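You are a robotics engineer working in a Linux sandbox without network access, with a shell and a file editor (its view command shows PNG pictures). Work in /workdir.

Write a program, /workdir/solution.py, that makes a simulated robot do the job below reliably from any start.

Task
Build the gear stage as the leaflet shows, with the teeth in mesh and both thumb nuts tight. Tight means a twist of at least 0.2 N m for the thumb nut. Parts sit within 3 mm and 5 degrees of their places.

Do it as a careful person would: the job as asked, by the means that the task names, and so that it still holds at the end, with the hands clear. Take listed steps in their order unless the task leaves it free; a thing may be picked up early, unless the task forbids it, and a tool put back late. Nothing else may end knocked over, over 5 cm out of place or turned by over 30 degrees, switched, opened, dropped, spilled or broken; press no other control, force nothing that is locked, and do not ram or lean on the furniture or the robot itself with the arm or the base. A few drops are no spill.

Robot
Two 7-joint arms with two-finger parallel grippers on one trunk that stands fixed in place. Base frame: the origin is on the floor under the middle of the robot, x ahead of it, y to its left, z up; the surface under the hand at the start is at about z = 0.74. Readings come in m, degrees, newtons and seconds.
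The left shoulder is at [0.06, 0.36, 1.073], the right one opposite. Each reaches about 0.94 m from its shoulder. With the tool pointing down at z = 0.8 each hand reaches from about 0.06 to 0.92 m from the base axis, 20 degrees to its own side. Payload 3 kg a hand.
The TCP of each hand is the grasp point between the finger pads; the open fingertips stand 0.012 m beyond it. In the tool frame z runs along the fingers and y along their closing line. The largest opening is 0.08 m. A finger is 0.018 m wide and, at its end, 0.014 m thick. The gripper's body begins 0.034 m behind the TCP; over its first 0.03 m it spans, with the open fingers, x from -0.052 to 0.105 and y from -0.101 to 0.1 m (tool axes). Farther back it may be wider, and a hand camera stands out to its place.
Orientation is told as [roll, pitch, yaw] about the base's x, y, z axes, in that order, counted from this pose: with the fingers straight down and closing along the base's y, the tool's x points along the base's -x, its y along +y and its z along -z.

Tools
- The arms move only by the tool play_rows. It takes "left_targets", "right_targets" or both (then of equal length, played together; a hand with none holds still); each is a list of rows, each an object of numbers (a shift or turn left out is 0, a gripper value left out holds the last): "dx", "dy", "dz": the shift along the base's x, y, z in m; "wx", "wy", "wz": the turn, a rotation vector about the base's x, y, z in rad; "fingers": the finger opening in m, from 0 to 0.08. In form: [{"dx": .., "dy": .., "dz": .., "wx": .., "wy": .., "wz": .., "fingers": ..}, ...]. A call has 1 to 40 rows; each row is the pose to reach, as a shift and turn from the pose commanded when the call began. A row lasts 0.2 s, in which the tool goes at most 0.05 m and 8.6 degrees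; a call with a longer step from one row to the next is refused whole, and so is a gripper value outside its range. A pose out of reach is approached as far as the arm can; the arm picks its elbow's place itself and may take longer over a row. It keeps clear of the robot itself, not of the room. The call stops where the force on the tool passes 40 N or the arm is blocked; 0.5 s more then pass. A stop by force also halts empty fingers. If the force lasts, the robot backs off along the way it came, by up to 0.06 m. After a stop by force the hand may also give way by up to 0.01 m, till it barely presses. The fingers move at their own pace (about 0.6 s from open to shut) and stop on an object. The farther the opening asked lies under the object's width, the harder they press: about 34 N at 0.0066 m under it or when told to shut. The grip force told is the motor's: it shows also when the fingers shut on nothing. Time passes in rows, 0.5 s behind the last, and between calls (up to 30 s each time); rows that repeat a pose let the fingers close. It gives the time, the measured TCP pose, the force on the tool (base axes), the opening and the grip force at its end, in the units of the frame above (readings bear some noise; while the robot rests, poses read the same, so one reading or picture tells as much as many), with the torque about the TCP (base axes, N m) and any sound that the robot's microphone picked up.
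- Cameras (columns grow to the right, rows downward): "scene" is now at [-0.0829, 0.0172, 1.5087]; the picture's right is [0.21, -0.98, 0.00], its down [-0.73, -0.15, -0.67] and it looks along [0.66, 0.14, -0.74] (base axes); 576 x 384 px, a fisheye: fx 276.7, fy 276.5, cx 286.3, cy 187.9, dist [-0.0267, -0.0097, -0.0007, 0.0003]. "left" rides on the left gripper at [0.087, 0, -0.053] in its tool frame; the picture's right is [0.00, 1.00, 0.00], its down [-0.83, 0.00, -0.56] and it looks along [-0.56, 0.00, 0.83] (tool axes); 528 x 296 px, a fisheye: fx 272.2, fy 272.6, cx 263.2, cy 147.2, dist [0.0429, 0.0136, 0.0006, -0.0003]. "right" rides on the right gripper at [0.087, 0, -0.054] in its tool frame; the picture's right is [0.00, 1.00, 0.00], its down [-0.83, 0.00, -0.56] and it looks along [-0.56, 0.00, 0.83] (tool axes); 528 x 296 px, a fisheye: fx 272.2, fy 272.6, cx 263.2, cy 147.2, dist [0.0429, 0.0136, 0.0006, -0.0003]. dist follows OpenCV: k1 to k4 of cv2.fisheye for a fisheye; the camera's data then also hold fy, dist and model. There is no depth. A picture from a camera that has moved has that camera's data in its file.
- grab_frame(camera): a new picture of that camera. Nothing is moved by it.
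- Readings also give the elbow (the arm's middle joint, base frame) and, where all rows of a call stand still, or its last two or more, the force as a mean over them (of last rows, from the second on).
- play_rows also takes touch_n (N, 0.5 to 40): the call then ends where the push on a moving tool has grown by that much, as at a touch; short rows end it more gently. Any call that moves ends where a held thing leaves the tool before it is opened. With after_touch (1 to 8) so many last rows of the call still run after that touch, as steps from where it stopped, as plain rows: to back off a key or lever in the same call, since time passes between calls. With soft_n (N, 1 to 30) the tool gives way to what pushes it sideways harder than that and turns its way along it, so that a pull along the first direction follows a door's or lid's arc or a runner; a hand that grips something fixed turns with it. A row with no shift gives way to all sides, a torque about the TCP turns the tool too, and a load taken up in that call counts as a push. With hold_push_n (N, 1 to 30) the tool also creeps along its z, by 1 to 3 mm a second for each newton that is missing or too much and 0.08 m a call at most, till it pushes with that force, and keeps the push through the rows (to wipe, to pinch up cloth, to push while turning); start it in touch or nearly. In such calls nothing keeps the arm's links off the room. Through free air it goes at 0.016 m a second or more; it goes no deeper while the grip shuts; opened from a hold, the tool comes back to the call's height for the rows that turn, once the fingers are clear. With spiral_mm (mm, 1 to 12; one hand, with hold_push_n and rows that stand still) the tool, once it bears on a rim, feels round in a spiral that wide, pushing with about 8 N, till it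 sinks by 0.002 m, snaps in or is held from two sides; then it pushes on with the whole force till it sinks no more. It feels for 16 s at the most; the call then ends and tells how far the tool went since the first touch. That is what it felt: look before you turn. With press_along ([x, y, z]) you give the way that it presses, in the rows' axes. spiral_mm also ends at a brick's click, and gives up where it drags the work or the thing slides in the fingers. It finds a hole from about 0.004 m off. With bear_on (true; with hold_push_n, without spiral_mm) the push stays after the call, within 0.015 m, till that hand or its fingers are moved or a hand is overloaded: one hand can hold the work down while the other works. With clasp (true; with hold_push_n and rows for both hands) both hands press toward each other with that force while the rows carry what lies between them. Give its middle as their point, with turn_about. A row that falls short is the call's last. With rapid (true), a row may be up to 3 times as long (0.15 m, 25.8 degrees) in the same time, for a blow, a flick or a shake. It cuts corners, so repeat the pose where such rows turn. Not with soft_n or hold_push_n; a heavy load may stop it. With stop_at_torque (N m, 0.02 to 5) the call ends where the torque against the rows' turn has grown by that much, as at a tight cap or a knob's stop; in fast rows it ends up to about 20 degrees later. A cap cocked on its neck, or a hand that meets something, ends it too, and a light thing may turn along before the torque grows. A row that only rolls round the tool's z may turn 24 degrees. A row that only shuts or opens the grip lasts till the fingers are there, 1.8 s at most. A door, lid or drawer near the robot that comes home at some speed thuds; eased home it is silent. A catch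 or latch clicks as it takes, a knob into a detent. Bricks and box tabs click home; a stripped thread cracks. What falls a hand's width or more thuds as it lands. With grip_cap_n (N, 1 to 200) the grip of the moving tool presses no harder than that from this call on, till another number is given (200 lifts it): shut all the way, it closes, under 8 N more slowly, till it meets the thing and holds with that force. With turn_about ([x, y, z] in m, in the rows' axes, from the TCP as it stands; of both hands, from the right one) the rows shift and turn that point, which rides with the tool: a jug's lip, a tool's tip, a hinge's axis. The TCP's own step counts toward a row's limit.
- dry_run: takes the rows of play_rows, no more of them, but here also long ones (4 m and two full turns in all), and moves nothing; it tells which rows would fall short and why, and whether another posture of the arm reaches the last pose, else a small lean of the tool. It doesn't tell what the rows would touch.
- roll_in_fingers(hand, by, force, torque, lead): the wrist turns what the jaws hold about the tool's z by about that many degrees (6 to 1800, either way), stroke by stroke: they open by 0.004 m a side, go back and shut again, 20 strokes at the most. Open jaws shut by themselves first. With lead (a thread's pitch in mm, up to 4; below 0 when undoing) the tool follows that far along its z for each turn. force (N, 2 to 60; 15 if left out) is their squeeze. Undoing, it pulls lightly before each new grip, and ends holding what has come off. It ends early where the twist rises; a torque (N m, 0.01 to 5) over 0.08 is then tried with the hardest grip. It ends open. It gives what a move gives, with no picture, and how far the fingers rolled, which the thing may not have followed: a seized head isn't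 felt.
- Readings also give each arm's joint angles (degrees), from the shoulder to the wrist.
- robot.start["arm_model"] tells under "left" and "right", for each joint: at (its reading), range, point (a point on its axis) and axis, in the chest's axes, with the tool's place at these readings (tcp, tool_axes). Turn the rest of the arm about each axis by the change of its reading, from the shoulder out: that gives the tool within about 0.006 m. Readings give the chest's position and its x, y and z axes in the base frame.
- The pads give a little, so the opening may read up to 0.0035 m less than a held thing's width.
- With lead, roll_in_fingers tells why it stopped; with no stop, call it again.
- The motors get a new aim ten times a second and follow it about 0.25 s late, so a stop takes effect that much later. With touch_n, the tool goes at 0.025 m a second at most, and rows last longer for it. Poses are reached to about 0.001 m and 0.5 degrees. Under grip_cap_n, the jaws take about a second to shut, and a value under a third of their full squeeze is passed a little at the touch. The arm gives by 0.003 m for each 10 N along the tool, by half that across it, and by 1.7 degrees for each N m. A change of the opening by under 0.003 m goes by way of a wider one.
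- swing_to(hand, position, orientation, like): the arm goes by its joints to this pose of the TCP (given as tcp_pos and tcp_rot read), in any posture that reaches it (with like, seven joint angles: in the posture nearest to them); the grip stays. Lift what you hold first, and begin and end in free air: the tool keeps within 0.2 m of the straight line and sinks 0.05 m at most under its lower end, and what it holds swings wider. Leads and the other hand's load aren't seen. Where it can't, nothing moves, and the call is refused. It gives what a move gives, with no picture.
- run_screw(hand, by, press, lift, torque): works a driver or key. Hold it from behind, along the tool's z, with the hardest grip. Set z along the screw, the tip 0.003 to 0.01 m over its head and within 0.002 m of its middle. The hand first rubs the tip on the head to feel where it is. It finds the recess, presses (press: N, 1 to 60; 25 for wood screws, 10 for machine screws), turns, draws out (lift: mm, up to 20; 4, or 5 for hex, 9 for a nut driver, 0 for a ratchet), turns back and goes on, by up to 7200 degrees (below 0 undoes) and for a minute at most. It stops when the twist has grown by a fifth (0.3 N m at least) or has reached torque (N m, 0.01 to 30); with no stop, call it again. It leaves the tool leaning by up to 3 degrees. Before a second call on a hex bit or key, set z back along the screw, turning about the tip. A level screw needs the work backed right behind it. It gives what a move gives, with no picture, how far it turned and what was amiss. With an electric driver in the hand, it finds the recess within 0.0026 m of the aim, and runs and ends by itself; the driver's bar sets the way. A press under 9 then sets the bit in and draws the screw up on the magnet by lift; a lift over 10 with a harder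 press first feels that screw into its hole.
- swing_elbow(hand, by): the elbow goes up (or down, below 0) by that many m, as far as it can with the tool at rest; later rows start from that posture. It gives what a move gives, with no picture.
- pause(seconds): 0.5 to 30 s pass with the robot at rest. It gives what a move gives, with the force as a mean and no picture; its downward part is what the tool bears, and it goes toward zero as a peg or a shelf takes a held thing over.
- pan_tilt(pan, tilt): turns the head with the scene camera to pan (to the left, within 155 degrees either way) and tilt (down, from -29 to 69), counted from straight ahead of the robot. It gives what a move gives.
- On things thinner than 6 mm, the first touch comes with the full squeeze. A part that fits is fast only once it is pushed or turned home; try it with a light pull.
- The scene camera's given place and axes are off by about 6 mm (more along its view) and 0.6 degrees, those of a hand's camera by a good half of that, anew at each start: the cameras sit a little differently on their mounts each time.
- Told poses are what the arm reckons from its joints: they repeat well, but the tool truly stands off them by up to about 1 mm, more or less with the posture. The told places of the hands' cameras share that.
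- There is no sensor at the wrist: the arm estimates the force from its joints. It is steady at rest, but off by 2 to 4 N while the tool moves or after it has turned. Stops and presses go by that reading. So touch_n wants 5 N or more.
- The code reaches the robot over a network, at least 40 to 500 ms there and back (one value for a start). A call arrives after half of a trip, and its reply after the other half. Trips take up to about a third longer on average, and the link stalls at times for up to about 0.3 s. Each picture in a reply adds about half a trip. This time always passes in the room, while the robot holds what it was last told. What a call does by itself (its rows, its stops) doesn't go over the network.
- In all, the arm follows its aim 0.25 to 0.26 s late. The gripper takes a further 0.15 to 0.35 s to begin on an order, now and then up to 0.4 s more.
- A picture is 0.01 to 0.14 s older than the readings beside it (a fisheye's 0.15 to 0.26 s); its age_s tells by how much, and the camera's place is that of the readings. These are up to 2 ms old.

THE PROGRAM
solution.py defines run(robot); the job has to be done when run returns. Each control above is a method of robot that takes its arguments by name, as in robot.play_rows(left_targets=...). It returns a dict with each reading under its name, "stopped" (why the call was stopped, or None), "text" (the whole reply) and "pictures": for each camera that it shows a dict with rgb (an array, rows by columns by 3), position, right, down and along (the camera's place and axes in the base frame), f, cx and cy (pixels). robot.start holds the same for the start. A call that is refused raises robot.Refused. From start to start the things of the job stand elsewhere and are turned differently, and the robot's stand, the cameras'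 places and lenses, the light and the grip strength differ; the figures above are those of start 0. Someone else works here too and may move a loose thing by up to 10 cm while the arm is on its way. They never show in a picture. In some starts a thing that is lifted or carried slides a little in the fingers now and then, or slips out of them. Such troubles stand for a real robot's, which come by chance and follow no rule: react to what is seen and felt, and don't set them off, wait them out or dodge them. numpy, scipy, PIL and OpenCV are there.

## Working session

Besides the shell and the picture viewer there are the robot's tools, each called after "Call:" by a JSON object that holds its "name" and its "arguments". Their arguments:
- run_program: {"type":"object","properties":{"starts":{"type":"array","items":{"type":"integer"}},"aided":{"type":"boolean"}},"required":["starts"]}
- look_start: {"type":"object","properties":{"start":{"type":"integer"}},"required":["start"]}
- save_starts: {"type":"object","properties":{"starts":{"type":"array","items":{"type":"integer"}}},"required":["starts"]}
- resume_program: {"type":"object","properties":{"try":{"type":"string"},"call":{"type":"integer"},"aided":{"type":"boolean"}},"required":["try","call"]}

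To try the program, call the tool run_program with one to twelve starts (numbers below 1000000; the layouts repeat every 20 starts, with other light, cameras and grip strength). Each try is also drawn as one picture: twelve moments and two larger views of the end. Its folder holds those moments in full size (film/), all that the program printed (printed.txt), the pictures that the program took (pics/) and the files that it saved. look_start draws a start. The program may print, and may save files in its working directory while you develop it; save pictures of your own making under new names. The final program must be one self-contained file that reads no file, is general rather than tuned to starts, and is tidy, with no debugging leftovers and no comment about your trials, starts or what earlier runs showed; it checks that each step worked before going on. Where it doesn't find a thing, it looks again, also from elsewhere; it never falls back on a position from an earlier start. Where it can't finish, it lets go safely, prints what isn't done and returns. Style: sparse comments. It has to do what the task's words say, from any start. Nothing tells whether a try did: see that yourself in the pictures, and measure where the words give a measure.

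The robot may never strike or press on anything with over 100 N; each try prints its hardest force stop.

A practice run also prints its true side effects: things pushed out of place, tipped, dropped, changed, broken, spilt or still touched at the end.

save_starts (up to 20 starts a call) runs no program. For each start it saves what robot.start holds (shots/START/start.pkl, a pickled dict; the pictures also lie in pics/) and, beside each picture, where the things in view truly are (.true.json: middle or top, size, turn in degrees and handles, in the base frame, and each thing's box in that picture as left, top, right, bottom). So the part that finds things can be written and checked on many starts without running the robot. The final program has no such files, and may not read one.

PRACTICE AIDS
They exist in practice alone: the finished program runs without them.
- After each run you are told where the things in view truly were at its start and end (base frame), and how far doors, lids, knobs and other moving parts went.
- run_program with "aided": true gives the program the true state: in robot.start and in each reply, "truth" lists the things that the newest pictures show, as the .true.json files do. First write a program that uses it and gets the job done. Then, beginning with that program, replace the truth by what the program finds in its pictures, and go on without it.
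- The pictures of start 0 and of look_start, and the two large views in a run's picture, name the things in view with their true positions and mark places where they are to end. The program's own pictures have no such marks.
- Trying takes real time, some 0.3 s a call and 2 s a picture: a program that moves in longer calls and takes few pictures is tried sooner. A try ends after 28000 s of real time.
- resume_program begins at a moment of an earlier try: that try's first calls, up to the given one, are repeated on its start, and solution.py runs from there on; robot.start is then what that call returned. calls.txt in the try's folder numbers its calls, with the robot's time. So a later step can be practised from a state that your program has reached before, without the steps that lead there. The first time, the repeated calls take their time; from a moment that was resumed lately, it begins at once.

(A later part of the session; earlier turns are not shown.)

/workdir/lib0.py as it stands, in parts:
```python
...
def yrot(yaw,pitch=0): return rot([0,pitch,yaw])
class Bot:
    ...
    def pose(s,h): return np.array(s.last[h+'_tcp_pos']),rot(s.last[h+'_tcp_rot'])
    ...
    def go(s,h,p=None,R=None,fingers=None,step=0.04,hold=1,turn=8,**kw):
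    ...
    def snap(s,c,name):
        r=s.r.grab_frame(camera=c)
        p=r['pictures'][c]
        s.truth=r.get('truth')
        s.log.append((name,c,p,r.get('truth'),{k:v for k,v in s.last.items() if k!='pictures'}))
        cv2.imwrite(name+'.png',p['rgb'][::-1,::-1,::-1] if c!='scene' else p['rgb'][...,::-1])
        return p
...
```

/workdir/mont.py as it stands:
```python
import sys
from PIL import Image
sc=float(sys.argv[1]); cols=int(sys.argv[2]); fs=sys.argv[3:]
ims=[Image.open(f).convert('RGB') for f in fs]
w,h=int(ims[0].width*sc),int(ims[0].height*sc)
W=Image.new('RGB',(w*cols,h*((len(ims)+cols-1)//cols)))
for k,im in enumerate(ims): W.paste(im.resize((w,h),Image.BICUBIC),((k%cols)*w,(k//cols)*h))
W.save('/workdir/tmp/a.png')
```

View /workdir/tmp/a.png

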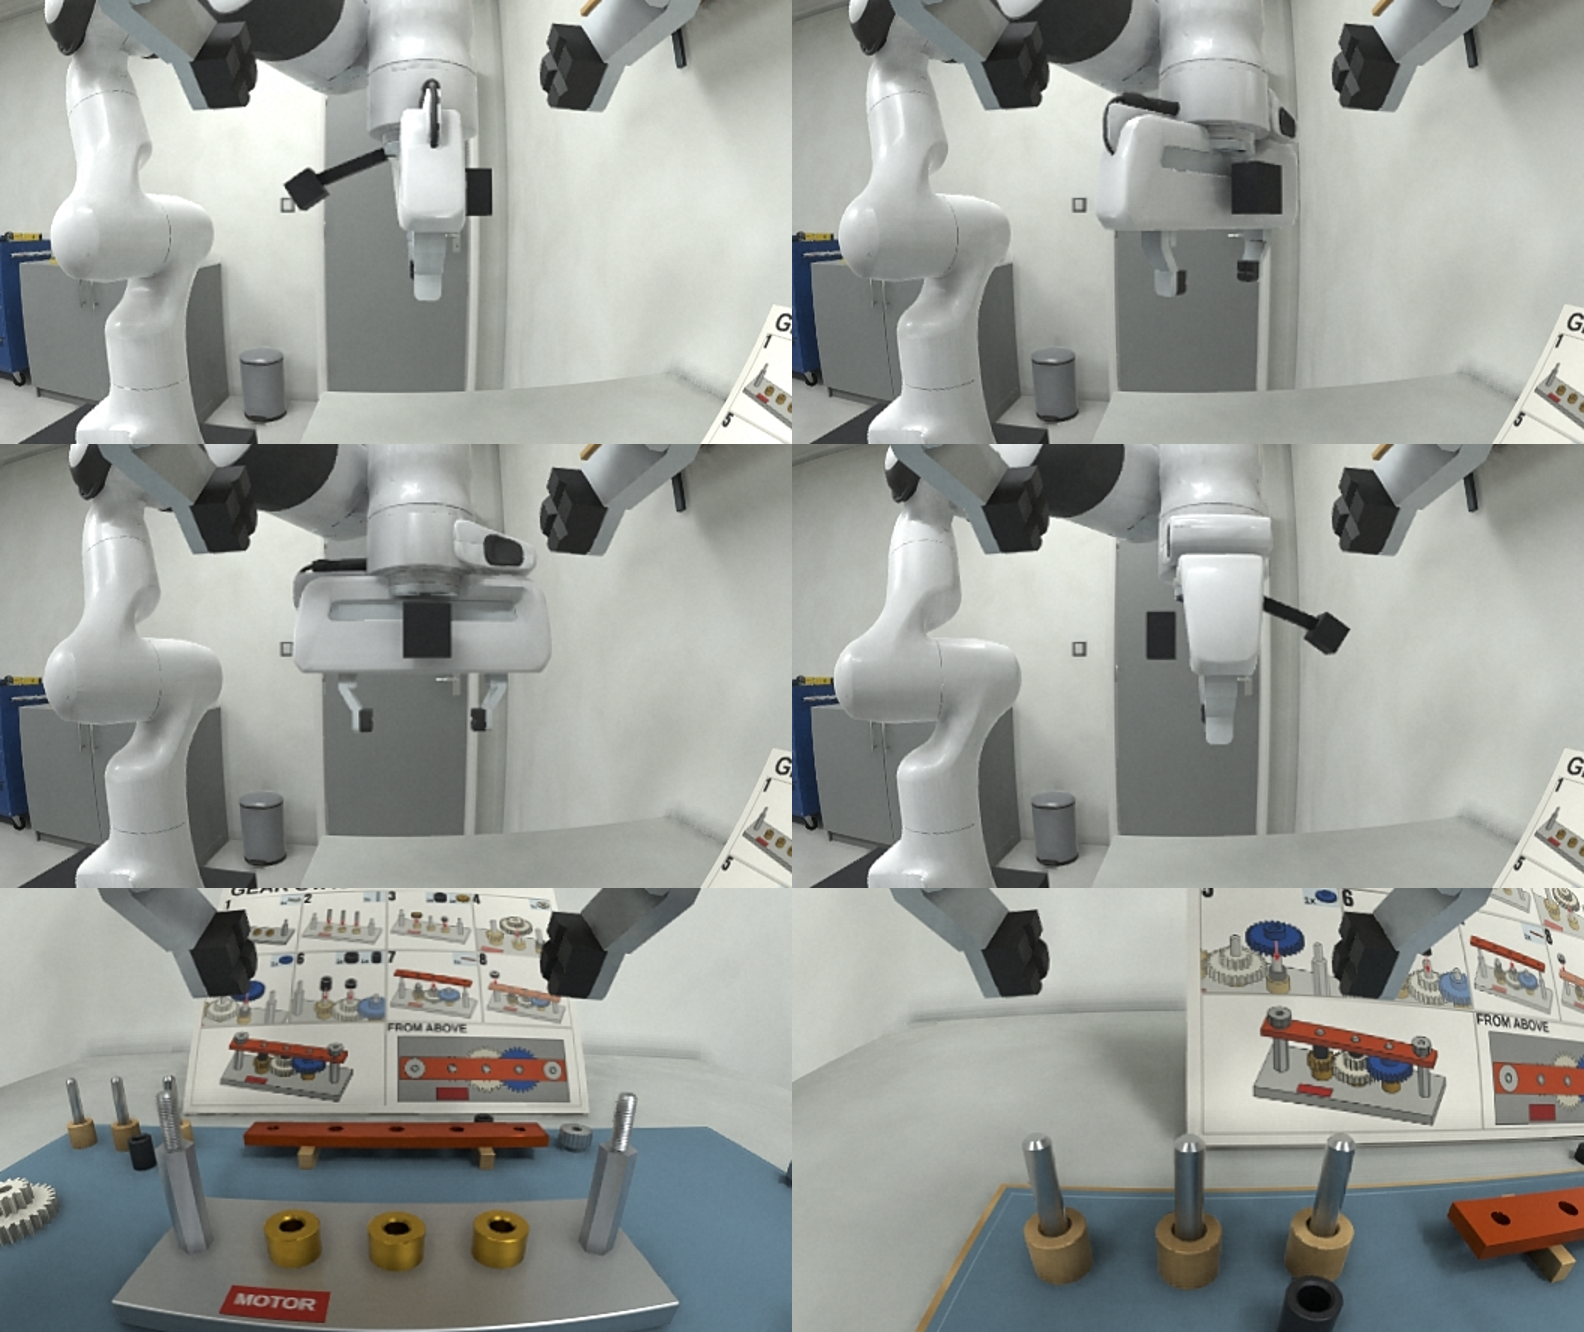

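```bash
cd /workdir; cat > vis0.py <<'EOF'
import numpy as np, cv2, pickle
from scipy.spatial.transform import Rotation as Rot
R0=np.diag([-1.,1.,-1.])
def rot(rpy): return Rot.from_euler('xyz',rpy,degrees=True).as_matrix()@R0
def camR(p): return np.array([p['right'],p['down'],p['along']]).T
def proj(p,X,R=None,c=None):
    R=camR(p) if R is None else R; c=np.array(p['position']) if c is None else c
    q=(np.asarray(X,float)-c)@R
    r=np.hypot(q[...,0],q[...,1])+1e-12; th=np.arctan2(r,q[...,2]); k=p['dist']; t2=th*th
    d=th*(1+t2*(k[0]+t2*(k[1]+t2*(k[2]+t2*k[3]))))/r
    return np.stack([p['cx']+p['f']*d*q[...,0],p['cy']+p['fy']*d*q[...,1]],-1)
def ortho(p,origin,ex,ey,w,h,res,R=None,c=None):
    u,v=np.meshgrid((np.arange(w)-w/2)*res,(np.arange(h)-h/2)*res)
    X=np.array(origin)+u[...,None]*np.array(ex)+v[...,None]*np.array(ey)
    uv=proj(p,X,R,c).astype(np.float32)
    return cv2.remap(p['rgb'],uv[...,0],uv[...,1],cv2.INTER_CUBIC)
def grid(im,res,step=0.01):
    im=im.copy(); h,w=im.shape[:2]; n=step/res; o=im.copy()
    for k in range(-60,61):
        x=int(round(w/2+k*n)); y=int(round(h/2+k*n)); col=(255,0,0) if k==0 else (0,200,0) if k%5==0 else (0,120,255)
        cv2.line(o,(x,0),(x,h),col,1); cv2.line(o,(0,y),(w,y),col,1)
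    return cv2.addWeighted(im,.65,o,.35,0)
def load(d): return {n:(c,p,t,L) for n,c,p,t,L in pickle.load(open(d+'/log.pkl','rb'))}
def save(im,f='tmp/a.png'): cv2.imwrite(f,im[...,::-1])
EOF
python3 -c "
from vis0 import *
D=load('runs/005_start0')
ims=[]
for n in ('hand0','hand90'):
    c,p,t,L=D[n]; o=np.array(L['left_tcp_pos'])
    ims.append(grid(ortho(p,o+[0,0,0.05],[1,0,0],[0,0,-1],800,600,0.000333),0.000333))
save(np.hstack(ims))
for n in ('plate0','plate90','fing0'):
    c,p,t,L=D[n]; R=rot(L[c+'_tcp_rot']); print((np.array(p['position'])-L[c+'_tcp_pos'])@R,(R.T@camR(p)).T.round(4), p['position'])
"
```

```text
[ 0.08740156 -0.00048271 -0.05379864] [[-1.700e-03  1.000e+00 -8.000e-04]
 [-8.274e-01 -1.800e-03 -5.615e-01]
 [-5.615e-01 -3.000e-04  8.275e-01]] [ 0.3175 -0.031   0.9385]
[ 0.08709028  0.00106089 -0.05370036] [[-1.700e-03  1.000e+00 -3.000e-04]
 [-8.265e-01 -1.500e-03 -5.630e-01]
 [-5.630e-01 -6.000e-04  8.265e-01]] [ 0.4038 -0.1165  0.9388]
[ 0.08720039  0.00024118 -0.05349966] [[ 7.000e-04  1.000e+00 -2.000e-04]
 [-8.266e-01  6.000e-04 -5.627e-01]
 [-5.627e-01  5.000e-04  8.266e-01]] [0.3324 0.2003 1.1035]
```

View /workdir/tmp/a.png

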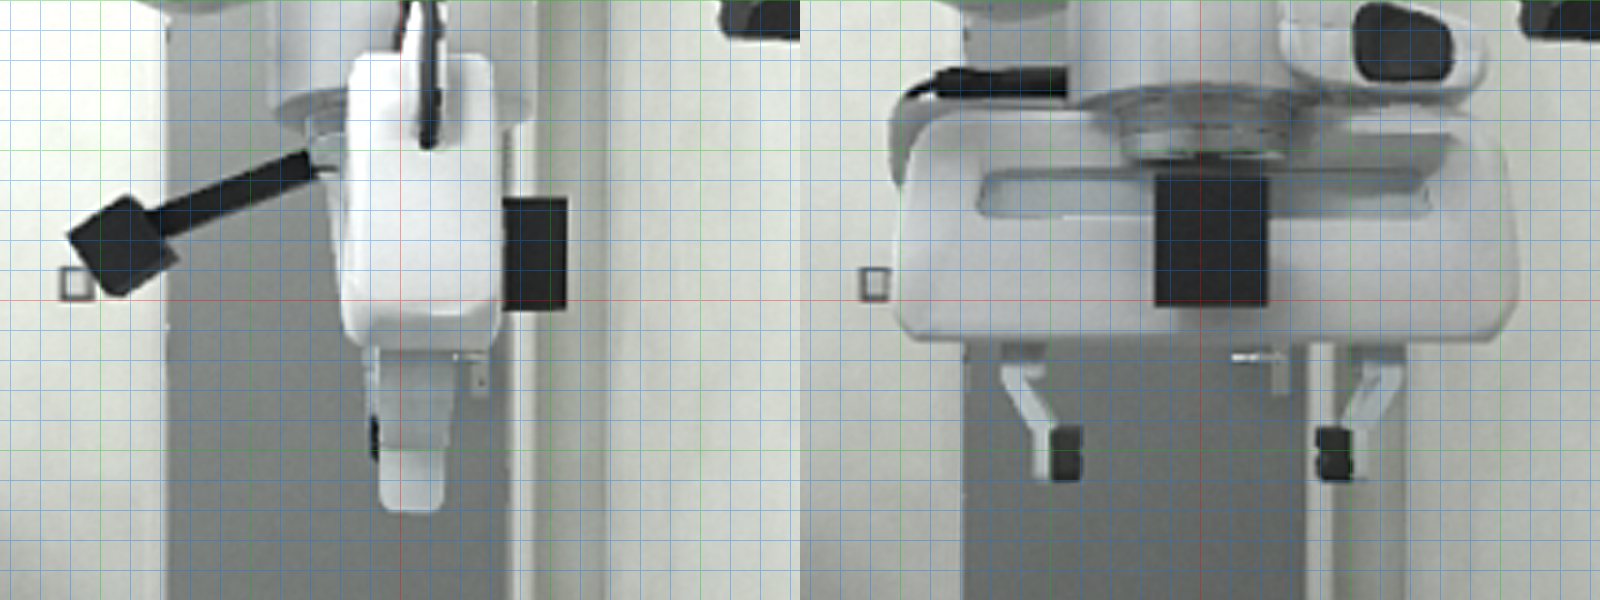

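```bash
cd /workdir; python3 -c "
from vis0 import *
np.set_printoptions(suppress=True,precision=2,linewidth=150)
for d in ('runs/004_start0','runs/005_start0'):
  Rn=None
  for n,c,p,t,L in pickle.load(open(d+'/log.pkl','rb')):
    R=rot(L[c+'_tcp_rot']); M=R.T@camR(p)
    if Rn is None: Rn=M
    print(n,c,L[c+'_tcp_rot'],(np.array(p['position'])-L[c+'_tcp_pos'])@R*1000,np.degrees(Rot.from_matrix(M@Rn.T).as_rotvec()),p['age_s'])
for s in range(6):
    L=pickle.load(open(f'shots/{s}/start.pkl','rb'))
    for c in ('left','right'):
      p=L['pictures'][c];R=rot(L[c+'_tcp_rot']); M=R.T@camR(p)
      print(s,c,(np.array(p['position'])-L[c+'_tcp_pos'])@R*1000,np.degrees(Rot.from_matrix(M@Rn.T).as_rotvec()),p['f'],p['fy'],p['cx'],p['cy'],p['dist']*100,p['rgb'].shape)
"
```

```text
leaf_all right [-0.1, -28.1, 0.0] [ 87.03  -0.39 -54.41] [-0.  0. -0.] 0.241
leaf0 right [-0.1, -28.0, 0.0] [ 87.31  -0.99 -54.12] [ 0.03 -0.08 -0.01] 0.239
leaf1 right [-0.1, -27.9, 0.1] [ 87.36  -0.72 -53.84] [ 0.03  0.01 -0.02] 0.232
leaf2 right [0.4, -28.1, -0.2] [ 87.21  -0.08 -54.28] [0.11 0.06 0.05] 0.258
leaf3 right [-0.2, -27.9, 0.1] [ 87.28  -0.91 -53.79] [ 0.1   0.04 -0.03] 0.228
leaf4 right [0.2, -28.0, -0.2] [ 87.28  -1.17 -53.55] [ 0.03  0.02 -0.04] 0.231
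leaf5 right [-0.1, -28.2, 0.1] [ 87.4   -0.52 -53.9 ] [ 0.11  0.04 -0.05] 0.25
part0 right [0.2, -0.1, -0.1] [ 87.51  -0.37 -53.65] [ 0.04  0.06 -0.05] 0.259
part1 right [0.3, 0.0, 0.0] [ 87.4   -0.52 -53.5 ] [0.09 0.05 0.03] 0.254
part2 right [0.0, -0.1, 0.0] [ 87.61  -0.6  -53.85] [0.05 0.08 0.03] 0.237
part3 right [0.0, 0.2, 0.1] [ 87.49  -0.55 -53.69] [ 0.   -0.01  0.02] 0.246
part4 right [0.2, -0.2, 0.2] [ 87.32  -0.51 -53.51] [0.04 0.02 0.03] 0.233
part5 right [0.3, -0.2, 0.3] [ 87.32  -0.56 -53.91] [ 0.1   0.05 -0.04] 0.236
part6 right [-0.2, -0.2, 0.4] [ 87.62  -0.37 -53.81] [0.07 0.06 0.05] 0.257
plate-60 right [-0.2, 0.0, -60.2] [ 86.47  -1.26 -53.6 ] [ 0. -0.  0.] 0.254
plate0 right [-0.2, 0.0, 0.2] [ 87.4   -0.48 -53.8 ] [-0.04 -0.01  0.18] 0.254
plate45 right [-0.2, 0.1, 45.0] [ 87.63   0.24 -53.85] [-0.02 -0.08  0.14] 0.24
plate90 right [-0.2, 0.2, 89.9] [ 87.09   1.06 -53.7 ] [-0.01 -0.11  0.17] 0.259
plate135 right [0.0, -0.2, 135.2] [ 86.43   1.22 -53.7 ] [-0.02 -0.07  0.19] 0.234
plate180 right [0.0, 0.0, -180.0] [ 85.8   0.7 -53.8] [-0.   -0.13  0.13] 0.24
plate225 right [0.1, 0.0, -135.0] [ 85.63  -0.12 -53.9 ] [ 0.05 -0.05  0.2 ] 0.249
side0 right [-0.1, -37.9, 0.1] [ 87.02  -0.42 -54.43] [-0.01  0.02  0.07] 0.255
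side1 right [-0.1, -30.1, 0.0] [ 87.33  -0.29 -54.32] [-0.04 -0.01  0.07] 0.23
hand0 right [0.2, -56.0, 89.9] [ 86.77   1.23 -54.25] [ 0.03 -0.1   0.14] 0.231
hand45 right [0.2, -56.0, 89.8] [ 86.69   1.06 -54.31] [-0.03 -0.08  0.11] 0.25
hand90 right [0.2, -56.0, 89.8] [ 86.69   1.06 -54.31] [-0.04 -0.08  0.1 ] 0.259
hand180 right [0.2, -56.0, 89.8] [ 86.64   1.06 -54.23] [-0.03 -0.08  0.1 ] 0.249
fing60 left [0.1, 0.0, -0.1] [ 87.2    0.24 -53.5 ] [-0.   -0.09  0.03] 0.175
fing40 left [0.1, 0.0, -0.1] [ 87.2    0.24 -53.5 ] [-0.   -0.09  0.03] 0.173
fing20 left [0.1, 0.0, -0.1] [ 87.2    0.24 -53.5 ] [-0.   -0.09  0.03] 0.181
fing0 left [0.1, 0.0, -0.1] [ 87.2    0.24 -53.5 ] [-0.   -0.09  0.03] 0.186
0 left [ 87.09   0.45 -53.25] [-0.02 -0.08  0.09] 272.2 272.6 263.2 147.2 [ 4.29  1.36  0.06 -0.03] (296, 528, 3)
0 right [ 87.41  -0.61 -53.45] [ 0.   -0.02  0.11] 272.2 272.6 263.2 147.2 [ 4.29  1.36  0.06 -0.03] (296, 528, 3)
1 left [ 87.2  -0.2 -53.6] [-0.03  0.09  0.02] 272.2 272.6 263.2 147.2 [ 4.29  1.36  0.06 -0.03] (296, 528, 3)
1 right [ 86.91  -1.15 -53.35] [0.04 0.08 0.05] 272.2 272.6 263.2 147.2 [ 4.29  1.36  0.06 -0.03] (296, 528, 3)
2 left [ 87.3    0.05 -53.5 ] [ 0.04 -0.14 -0.01] 272.2 272.6 263.2 147.2 [ 4.29  1.36  0.06 -0.03] (296, 528, 3)
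2 right [ 87.1   -1.25 -53.9 ] [ 0.05 -0.19 -0.03] 272.2 272.6 263.2 147.2 [ 4.29  1.36  0.06 -0.03] (296, 528, 3)
3 left [ 86.69   0.6  -53.45] [ 0.03 -0.01  0.13] 272.2 272.6 263.2 147.2 [ 4.29  1.36  0.06 -0.03] (296, 528, 3)
3 right [ 87.5  -0.1 -53.9] [ 0.03 -0.    0.11] 272.2 272.6 263.2 147.2 [ 4.29  1.36  0.06 -0.03] (296, 528, 3)
4 left [ 86.2    0.15 -53.6 ] [ 0.09 -0.04  0.12] 272.2 272.6 263.2 147.2 [ 4.29  1.36  0.06 -0.03] (296, 528, 3)
4 right [ 86.5   1.3 -53.5] [ 0.03 -0.02  0.11] 272.2 272.6 263.2 147.2 [ 4.29  1.36  0.06 -0.03] (296, 528, 3)
5 left [ 86.4   0.3 -53.3] [ 0.01 -0.02 -0.06] 272.2 272.6 263.2 147.2 [ 4.29  1.36  0.06 -0.03] (296, 528, 3)
5 right [ 86.8   1.  -53.7] [ 0.02 -0.02 -0.04] 272.2 272.6 263.2 147.2 [ 4.29  1.36  0.06 -0.03] (296, 528, 3)
```

```bash
cd /workdir; python3 -c "
from vis0 import *
D=load('runs/005_start0')
ims=[]
c,p,t,L=D['side0']
ims.append(grid(ortho(p,[0.405,-0.03,0.79],[0,-1,0],[0,0,-1],1400,600,1/6000),1/6000))
c,p,t,L=D['plate0']
ims.append(grid(ortho(p,[0.405,-0.03,0.761],[0,-1,0],[-1,0,0],1400,600,1/6000),1/6000))
save(np.vstack(ims))
"
```

```text
(no output)
```

View /workdir/tmp/a.png

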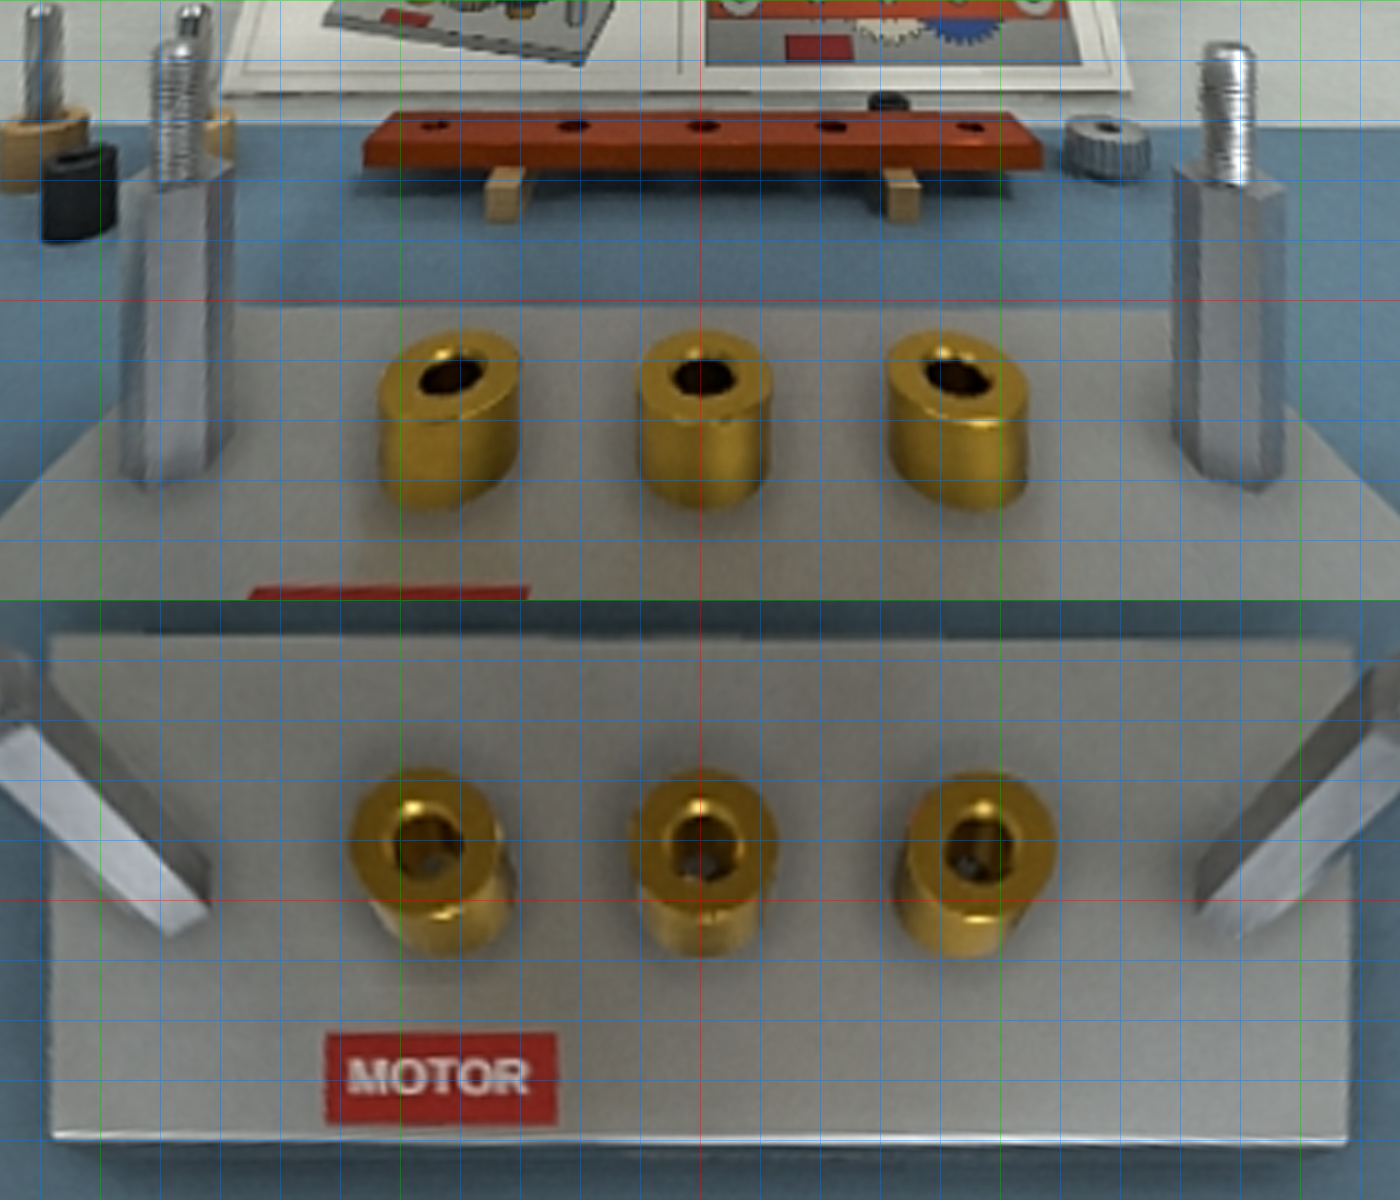

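```bash
cd /workdir
cat lib0.py > solution.py; cat >> solution.py <<'EOF'
def run(robot):
    b=Bot(robot)
    P=np.array([0.405,0.02,0.0]); Z=0.89
    def up(h): b.go(h,b.cmd[h][0]*[1,1,0]+[0,0,Z])
    def turn(h,xy,yaw,f=None):
        b.go(h,[xy[0],xy[1],Z],yrot(yaw),fingers=f)
    def pick(h,xy,z,yaw,w):
        turn(h,xy,yaw,min(0.08,w+0.02)); b.go(h,[xy[0],xy[1],z],step=0.03); b.go(h,fingers=0.0,hold=0); up(h)
    def put(h,xy,z0,z1,yaw,w,name):
        turn(h,xy,yaw); b.go(h,[xy[0],xy[1],z0+0.004]); b.snap(h,name+'_a')
        b.go(h,[xy[0],xy[1],z1-0.002],touch_n=10,step=0.005); b.snap(h,name+'_b')
        if b.pose(h)[0][2]>z1+0.002:
            b.go(h,hold=10,hold_push_n=10,spiral_mm=4); b.snap(h,name+'_c')
            b.go(h,[b.cmd[h][0][0],b.cmd[h][0][1],z1-0.002],touch_n=10,step=0.005)
        b.go(h,fingers=w+0.012,hold=0); up(h); b.snap(h,name+'_d')
    b.go('right',[0.45,-0.35,1.0])
    A,B,C=P+[0,0.042,0],P,P-[0,0.042,0]
    for k,t in enumerate((C,B,A)):
        pick('left',P+[0.135,0.17+0.05*k,0],0.802,-90,0.01)
        put('left',t,0.777+0.053,0.761+0.053,-90,0.01,'pin%d'%k)
    pick('left',(0.691,0.282),0.753,0,0.032)
    put('left',A,0.819+0.013,0.777+0.013,-90,0.032,'pinion')
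    pick('left',(0.489,0.158),0.762,0,0.018)
    put('left',C,0.819+0.013,0.777+0.013,-90,0.018,'sp1')
    pick('left',(0.42,0.305),0.773,-90,0.032)
    put('left',B,0.819+0.024,0.777+0.024,-90,0.032,'double')
    b.save()
EOF
```

```text
(no output)
```

Call:
{"name": "run_program", "arguments": {"starts": [5], "aided": true}}

```text
start 5: the program ran to its end; ended at 127 s after 76 calls; force stops 2, the hardest at 40 N; side effects: none; picture: runs/006_start5/film.png
truly, at the start (base frame, m): axle pin middle [0.54, 0.19, 0.778], turned -90.0 degrees; axle pin middle [0.54, 0.24, 0.778], turned -90.0 degrees; axle pin middle [0.54, 0.29, 0.778], turned -90.0 degrees; brass pinion middle [0.691, 0.282, 0.745], turned 111.0 degrees; double gear middle [0.42, 0.305, 0.759], turned -116.0 degrees; output gear middle [0.577, -0.291, 0.759], turned -151.0 degrees; short spacer middle [0.482, -0.127, 0.754], turned -135.0 degrees; short spacer middle [0.489, 0.158, 0.754], turned 113.0 degrees; long spacer middle [0.33, 0.31, 0.76], turned -99.0 degrees; bridge bar middle [0.535, 0.02, 0.765], turned -90.0 degrees; thumb nut middle [0.322, -0.189, 0.757], turned 77.0 degrees; thumb nut middle [0.568, -0.138, 0.757], turned 127.0 degrees; gear stage leaflet middle [0.758, 0.014, 0.873], turned -78.0 degrees; gear kit board middle [0.455, 0.02, 0.754], turned -90.0 degrees; gear plate middle [0.405, 0.02, 0.79], turned -90.0 degrees
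truly, at the end (base frame, m): axle pin middle [0.405, -0.022, 0.792], turned -90.0 degrees; axle pin middle [0.405, 0.02, 0.792], turned -90.0 degrees; axle pin middle [0.405, 0.062, 0.792], turned -83.0 degrees; brass pinion middle [0.691, 0.282, 0.745], turned 111.0 degrees; double gear middle [0.405, 0.02, 0.787], turned -116.0 degrees; output gear middle [0.577, -0.291, 0.759], turned -151.0 degrees; short spacer middle [0.482, -0.127, 0.754], turned -135.0 degrees; short spacer middle [0.405, -0.023, 0.782], turned 23.0 degrees; bridge bar middle [0.535, 0.02, 0.765], turned -90.0 degrees; thumb nut middle [0.322, -0.189, 0.757], turned 77.0 degrees; thumb nut middle [0.568, -0.138, 0.757], turned 127.0 degrees; gear plate middle [0.405, 0.02, 0.79], turned -90.0 degrees; gear kit board middle [0.455, 0.02, 0.754], turned -90.0 degrees; gear stage leaflet middle [0.781, 0.01, 0.873], turned -84.0 degrees
0.0161 39.7  ['stops so far: 2, the hardest at 40 N']
98.8 l [ 0.405 -0.022  0.89 ] -> [0.4043, -0.0218, 0.8904] [-0.2, 0.1, -89.8] F [-1.1, -1.1, 0.2] T [0.09, 0.05, -0.11] op 0.0161 40.0  ['stops so far: 2, the hardest at 40 N']
100.1 l [ 0.405 -0.022  0.836] -> [0.4043, -0.0224, 0.8363] [-0.1, 0.1, -89.8] F [-1.9, -1.9, 1.3] T [0.23, -0.11, -0.06] op 0.0161 39.8  ['stops so far: 2, the hardest at 40 N']
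103.4 l [ 0.405 -0.022  0.788] -> [0.4048, -0.0214, 0.7896] [-0.1, 0.2, -89.8] F [2.6, 3.6, 4.5] T [-0.32, 0.21, -0.03] op 0.0161 39.9  ['stops so far: 2, the hardest at 40 N']
105.8 l [ 0.4048 -0.0214  0.7896] -> [0.4048, -0.0213, 0.7896] [-0.2, 0.2, -89.8] F [2.1, 1.8, 0.8] T [-0.35, 0.25, 0.01] op 0.0301 0.0  ['stops so far: 2, the hardest at 40 N']
107.4 l [ 0.4048 -0.0214  0.89  ] -> [0.4038, -0.0215, 0.8882] [-0.1, 0.1, -89.8] F [0.8, 1.3, -0.1] T [-0.26, 0.06, 0.04] op 0.0301 0.1  ['stops so far: 2, the hardest at 40 N']
110.5 l [0.42  0.305 0.89 ] -> [0.4186, 0.305, 0.8885] [-0.1, -0.1, -89.9] F [1.6, -0.6, -0.2] T [-0.02, 0.21, 0.0] op 0.0522 0.0  ['stops so far: 2, the hardest at 40 N']
112.2 l [0.42  0.305 0.773] -> [0.4188, 0.305, 0.7717] [0.0, 0.0, -90.0] F [1.4, 2.2, -0.1] T [-0.29, 0.04, -0.06] op 0.0522 0.0  ['stops so far: 2, the hardest at 40 N']
114.0 l [0.42  0.305 0.773] -> [0.4189, 0.3051, 0.7715] [-0.1, -0.1, -90.1] F [0.1, 2.4, 1.9] T [-0.41, -0.06, -0.07] op 0.0301 39.8  ['stops so far: 2, the hardest at 40 N']
115.6 l [0.42  0.305 0.89 ] -> [0.4185, 0.3046, 0.8884] [-0.1, -0.1, -90.1] F [0.9, 1.7, -0.6] T [-0.2, 0.16, 0.05] op 0.0301 39.7  ['stops so far: 2, the hardest at 40 N']
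118.1 l [0.405 0.02  0.89 ] -> [0.4041, 0.0196, 0.8886] [0.0, -0.1, -90.1] F [3.8, 0.9, 0.3] T [-0.19, 0.35, 0.1] op 0.0301 40.2  ['stops so far: 2, the hardest at 40 N']
119.4 l [0.405 0.02  0.847] -> [0.4038, 0.0198, 0.8453] [-0.1, -0.1, -90.1] F [3.9, 1.7, -0.1] T [-0.23, 0.36, 0.1] op 0.0301 40.1  ['stops so far: 2, the hardest at 40 N']
122.8 l [0.405 0.02  0.799] -> [0.4048, 0.0199, 0.799] [0.0, 0.0, -90.1] F [-1.4, 0.9, 2.0] T [0.06, 0.0, -0.16] op 0.0301 39.8  ['stops so far: 2, the hardest at 40 N']
124.5 l [0.4048 0.0199 0.799 ] -> [0.404, 0.0199, 0.799] [0.0, 0.0, -90.1] F [-1.8, 1.9, 5.2] T [0.06, 0.01, -0.16] op 0.0441 0.0  ['stops so far: 2, the hardest at 40 N']
126.0 l [0.4048 0.0199 0.89  ] -> [0.4038, 0.0194, 0.8885] [-0.1, -0.1, -90.1] F [-2.2, -2.5, -1.2] T [0.27, -0.12, -0.11] op 0.0441 0.1  ['stops so far: 2, the hardest at 40 N']
```

```bash
cd /workdir/runs/006_start5; sed 's/\[.stops so far[^]]*\]//' printed.txt | sed -n '1,12p;28,50p' | cut -c1-260; python3 /workdir/mont.py 1 3 pin0_a.png pin0_b.png pin0_d.png sp1_a.png sp1_b.png sp1_d.png double_a.png double_b.png double_d.png
```

```text
2.7 r [ 0.45 -0.35  1.  ] -> [0.4498, -0.3495, 0.9998] [0.1, 0.0, 0.0] F [1.8, 0.6, -0.7] T [-0.17, 0.15, -0.05] op 0.0801 0.1  
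6.0 l [0.54 0.19 0.89] -> [0.5404, 0.1897, 0.8902] [-0.3, 0.1, -90.2] F [2.4, -2.6, -1.0] T [0.5, 0.06, 0.0] op 0.0301 0.0  
7.6 l [0.54  0.19  0.802] -> [0.5397, 0.1902, 0.8015] [-0.3, 0.1, -90.1] F [1.1, -0.6, 1.0] T [0.12, -0.02, 0.06] op 0.0301 0.1  
9.0 l [0.54  0.19  0.802] -> [0.5398, 0.1903, 0.8017] [-0.2, 0.1, -90.1] F [1.7, 0.1, 1.7] T [0.03, 0.07, 0.06] op 0.0088 39.7  
10.6 l [0.54 0.19 0.89] -> [0.5399, 0.1903, 0.89] [0.0, 0.0, -89.9] F [3.5, 0.2, 2.0] T [0.2, 0.18, -0.02] op 0.0088 40.1  
12.9 l [ 0.405 -0.022  0.89 ] -> [0.4045, -0.0222, 0.8897] [0.0, 0.0, -90.0] F [1.2, -0.9, -0.3] T [0.17, -0.17, -0.07] op 0.0088 40.1  
14.2 l [ 0.405 -0.022  0.834] -> [0.4052, -0.0222, 0.8339] [0.0, 0.0, -90.0] F [1.2, -0.7, 0.4] T [0.23, -0.07, 0.0] op 0.0088 40.2  
16.7 l [ 0.405 -0.022  0.812] -> [0.4055, -0.0226, 0.8155] [0.0, 0.1, -90.0] F [-2.9, 1.4, 6.1] T [0.0, 0.12, 0.04] op 0.0088 40.1  
19.2 l [ 0.4055 -0.0226  0.8155] -> [0.4054, -0.0226, 0.8155] [0.0, 0.1, -90.0] F [0.2, -0.4, -2.6] T [-0.07, 0.13, -0.03] op 0.022 0.0  
20.5 l [ 0.4055 -0.0226  0.89  ] -> [0.4053, -0.0222, 0.8867] [0.0, 0.0, -89.9] F [-0.9, -1.1, -1.6] T [-0.04, -0.24, 0.05] op 0.022 0.0  
23.4 l [0.54 0.24 0.89] -> [0.5396, 0.2411, 0.8867] [-0.1, 0.0, -90.0] F [-0.3, -2.2, -2.2] T [0.03, 0.06, -0.03] op 0.0297 0.0  
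25.0 l [0.54  0.24  0.802] -> [0.539, 0.2404, 0.7985] [0.0, 0.1, -90.0] F [2.9, -0.1, -0.2] T [-0.04, 0.38, 0.04] op 0.0297 0.1  
54.6 l [0.4054 0.0623 0.89  ] -> [0.4048, 0.0624, 0.8901] [0.0, 0.0, -90.0] F [0.7, -0.8, -1.6] T [0.03, 0.07, -0.03] op 0.022 0.0  
58.4 l [0.691 0.282 0.89 ] -> [0.6904, 0.2821, 0.8895] [0.2, -0.1, 0.0] F [-2.0, 2.3, 1.2] T [-0.38, -0.05, -0.09] op 0.0518 0.1  
60.0 l [0.691 0.282 0.753] -> [0.6911, 0.2823, 0.7983] [0.2, -0.1, 0.0] F [-3.3, 3.2, 0.8] T [-0.44, -0.11, -0.13] op 0.0518 0.0 stopped in row 5 (left hand): the force on the tool passed its limit at 40 N (the readings are from after the stop); the commanded 
61.8 l [0.6911 0.2823 0.7983] -> [0.6916, 0.2816, 0.799] [0.1, 0.1, 0.0] F [-2.1, 3.3, 1.2] T [-0.43, -0.02, -0.1] op 0.0 27.2  
63.3 l [0.6911 0.2823 0.89  ] -> [0.6911, 0.2821, 0.8902] [0.1, 0.0, 0.0] F [-4.3, 4.2, -0.5] T [-0.37, -0.24, -0.08] op 0.0 26.9  
66.6 l [0.405 0.062 0.89 ] -> [0.4052, 0.0617, 0.8899] [-0.2, 0.4, -90.0] F [-0.8, 0.4, 0.0] T [-0.09, -0.06, -0.13] op 0.0 27.4  
68.0 l [0.405 0.062 0.836] -> [0.4051, 0.062, 0.8362] [-0.2, 0.4, -89.9] F [-1.1, -0.2, -0.9] T [-0.02, -0.18, -0.16] op 0.0 26.7  
69.9 l [0.405 0.062 0.788] -> [0.406, 0.0613, 0.8331] [-0.2, 0.4, -89.9] F [0.7, -0.4, 1.0] T [0.11, 0.19, 0.08] op 0.0 27.7 stopped in row 3 (left hand): the force on the tool changed by as much as was asked; the commanded pose now lies on the row's line, as 
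81.6 l [0.406  0.0613 0.8331] -> [0.4018, 0.0615, 0.833] [0.2, 0.2, -89.9] F [0.5, -0.6, -0.6] T [-0.03, 0.06, 0.09] op 0.014 0.1 stopped in row 11 (left hand): the force on the tool passed its limit at 40 N (the readings are from after the stop); the commande
83.2 l [0.4018 0.0615 0.788 ] -> [0.4029, 0.061, 0.833] [0.3, 0.1, -89.9] F [0.5, -0.4, 2.0] T [0.03, 0.05, -0.16] op 0.0 0.0 stopped in row 2 (left hand): the force on the tool changed by as much as was asked; the commanded pose now lies on the row's line, as
85.0 l [0.4029 0.061  0.833 ] -> [0.4022, 0.0614, 0.8331] [0.2, 0.1, -89.9] F [-0.4, 0.6, 0.7] T [-0.02, 0.08, -0.1] op 0.0437 0.1  
86.4 l [0.4029 0.061  0.89  ] -> [0.4015, 0.0611, 0.8901] [0.3, 0.1, -89.9] F [1.8, -1.8, 3.0] T [0.14, 0.24, -0.09] op 0.0437 0.0  
90.1 l [0.489 0.158 0.89 ] -> [0.4881, 0.1579, 0.8897] [-0.1, 0.2, 0.0] F [-1.7, 2.6, 2.4] T [-0.51, 0.06, -0.26] op 0.0374 0.2  
92.1 l [0.489 0.158 0.762] -> [0.4878, 0.1587, 0.7624] [-0.1, 0.2, -0.1] F [-1.1, 0.3, 2.7] T [-0.23, 0.22, -0.11] op 0.0374 0.0  
93.6 l [0.489 0.158 0.762] -> [0.4878, 0.1587, 0.7624] [-0.1, 0.2, -0.1] F [-2.8, 2.1, 2.9] T [-0.27, 0.04, -0.19] op 0.0161 40.4  
95.4 l [0.489 0.158 0.89 ] -> [0.4879, 0.1585, 0.8898] [-0.1, 0.2, -0.1] F [-1.8, 1.2, 1.3] T [-0.18, 0.04, -0.13] op 0.0161 39.7  
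98.8 l [ 0.405 -0.022  0.89 ] -> [0.4043, -0.0218, 0.8904] [-0.2, 0.1, -89.8] F [-1.1, -1.1, 0.2] T [0.09, 0.05, -0.11] op 0.0161 40.0  
100.1 l [ 0.405 -0.022  0.836] -> [0.4043, -0.0224, 0.8363] [-0.1, 0.1, -89.8] F [-1.9, -1.9, 1.3] T [0.23, -0.11, -0.06] op 0.0161 39.8  
103.4 l [ 0.405 -0.022  0.788] -> [0.4048, -0.0214, 0.7896] [-0.1, 0.2, -89.8] F [2.6, 3.6, 4.5] T [-0.32, 0.21, -0.03] op 0.0161 39.9  
105.8 l [ 0.4048 -0.0214  0.7896] -> [0.4048, -0.0213, 0.7896] [-0.2, 0.2, -89.8] F [2.1, 1.8, 0.8] T [-0.35, 0.25, 0.01] op 0.0301 0.0  
107.4 l [ 0.4048 -0.0214  0.89  ] -> [0.4038, -0.0215, 0.8882] [-0.1, 0.1, -89.8] F [0.8, 1.3, -0.1] T [-0.26, 0.06, 0.04] op 0.0301 0.1  
110.5 l [0.42  0.305 0.89 ] -> [0.4186, 0.305, 0.8885] [-0.1, -0.1, -89.9] F [1.6, -0.6, -0.2] T [-0.02, 0.21, 0.0] op 0.0522 0.0  
112.2 l [0.42  0.305 0.773] -> [0.4188, 0.305, 0.7717] [0.0, 0.0, -90.0] F [1.4, 2.2, -0.1] T [-0.29, 0.04, -0.06] op 0.0522 0.0  
```

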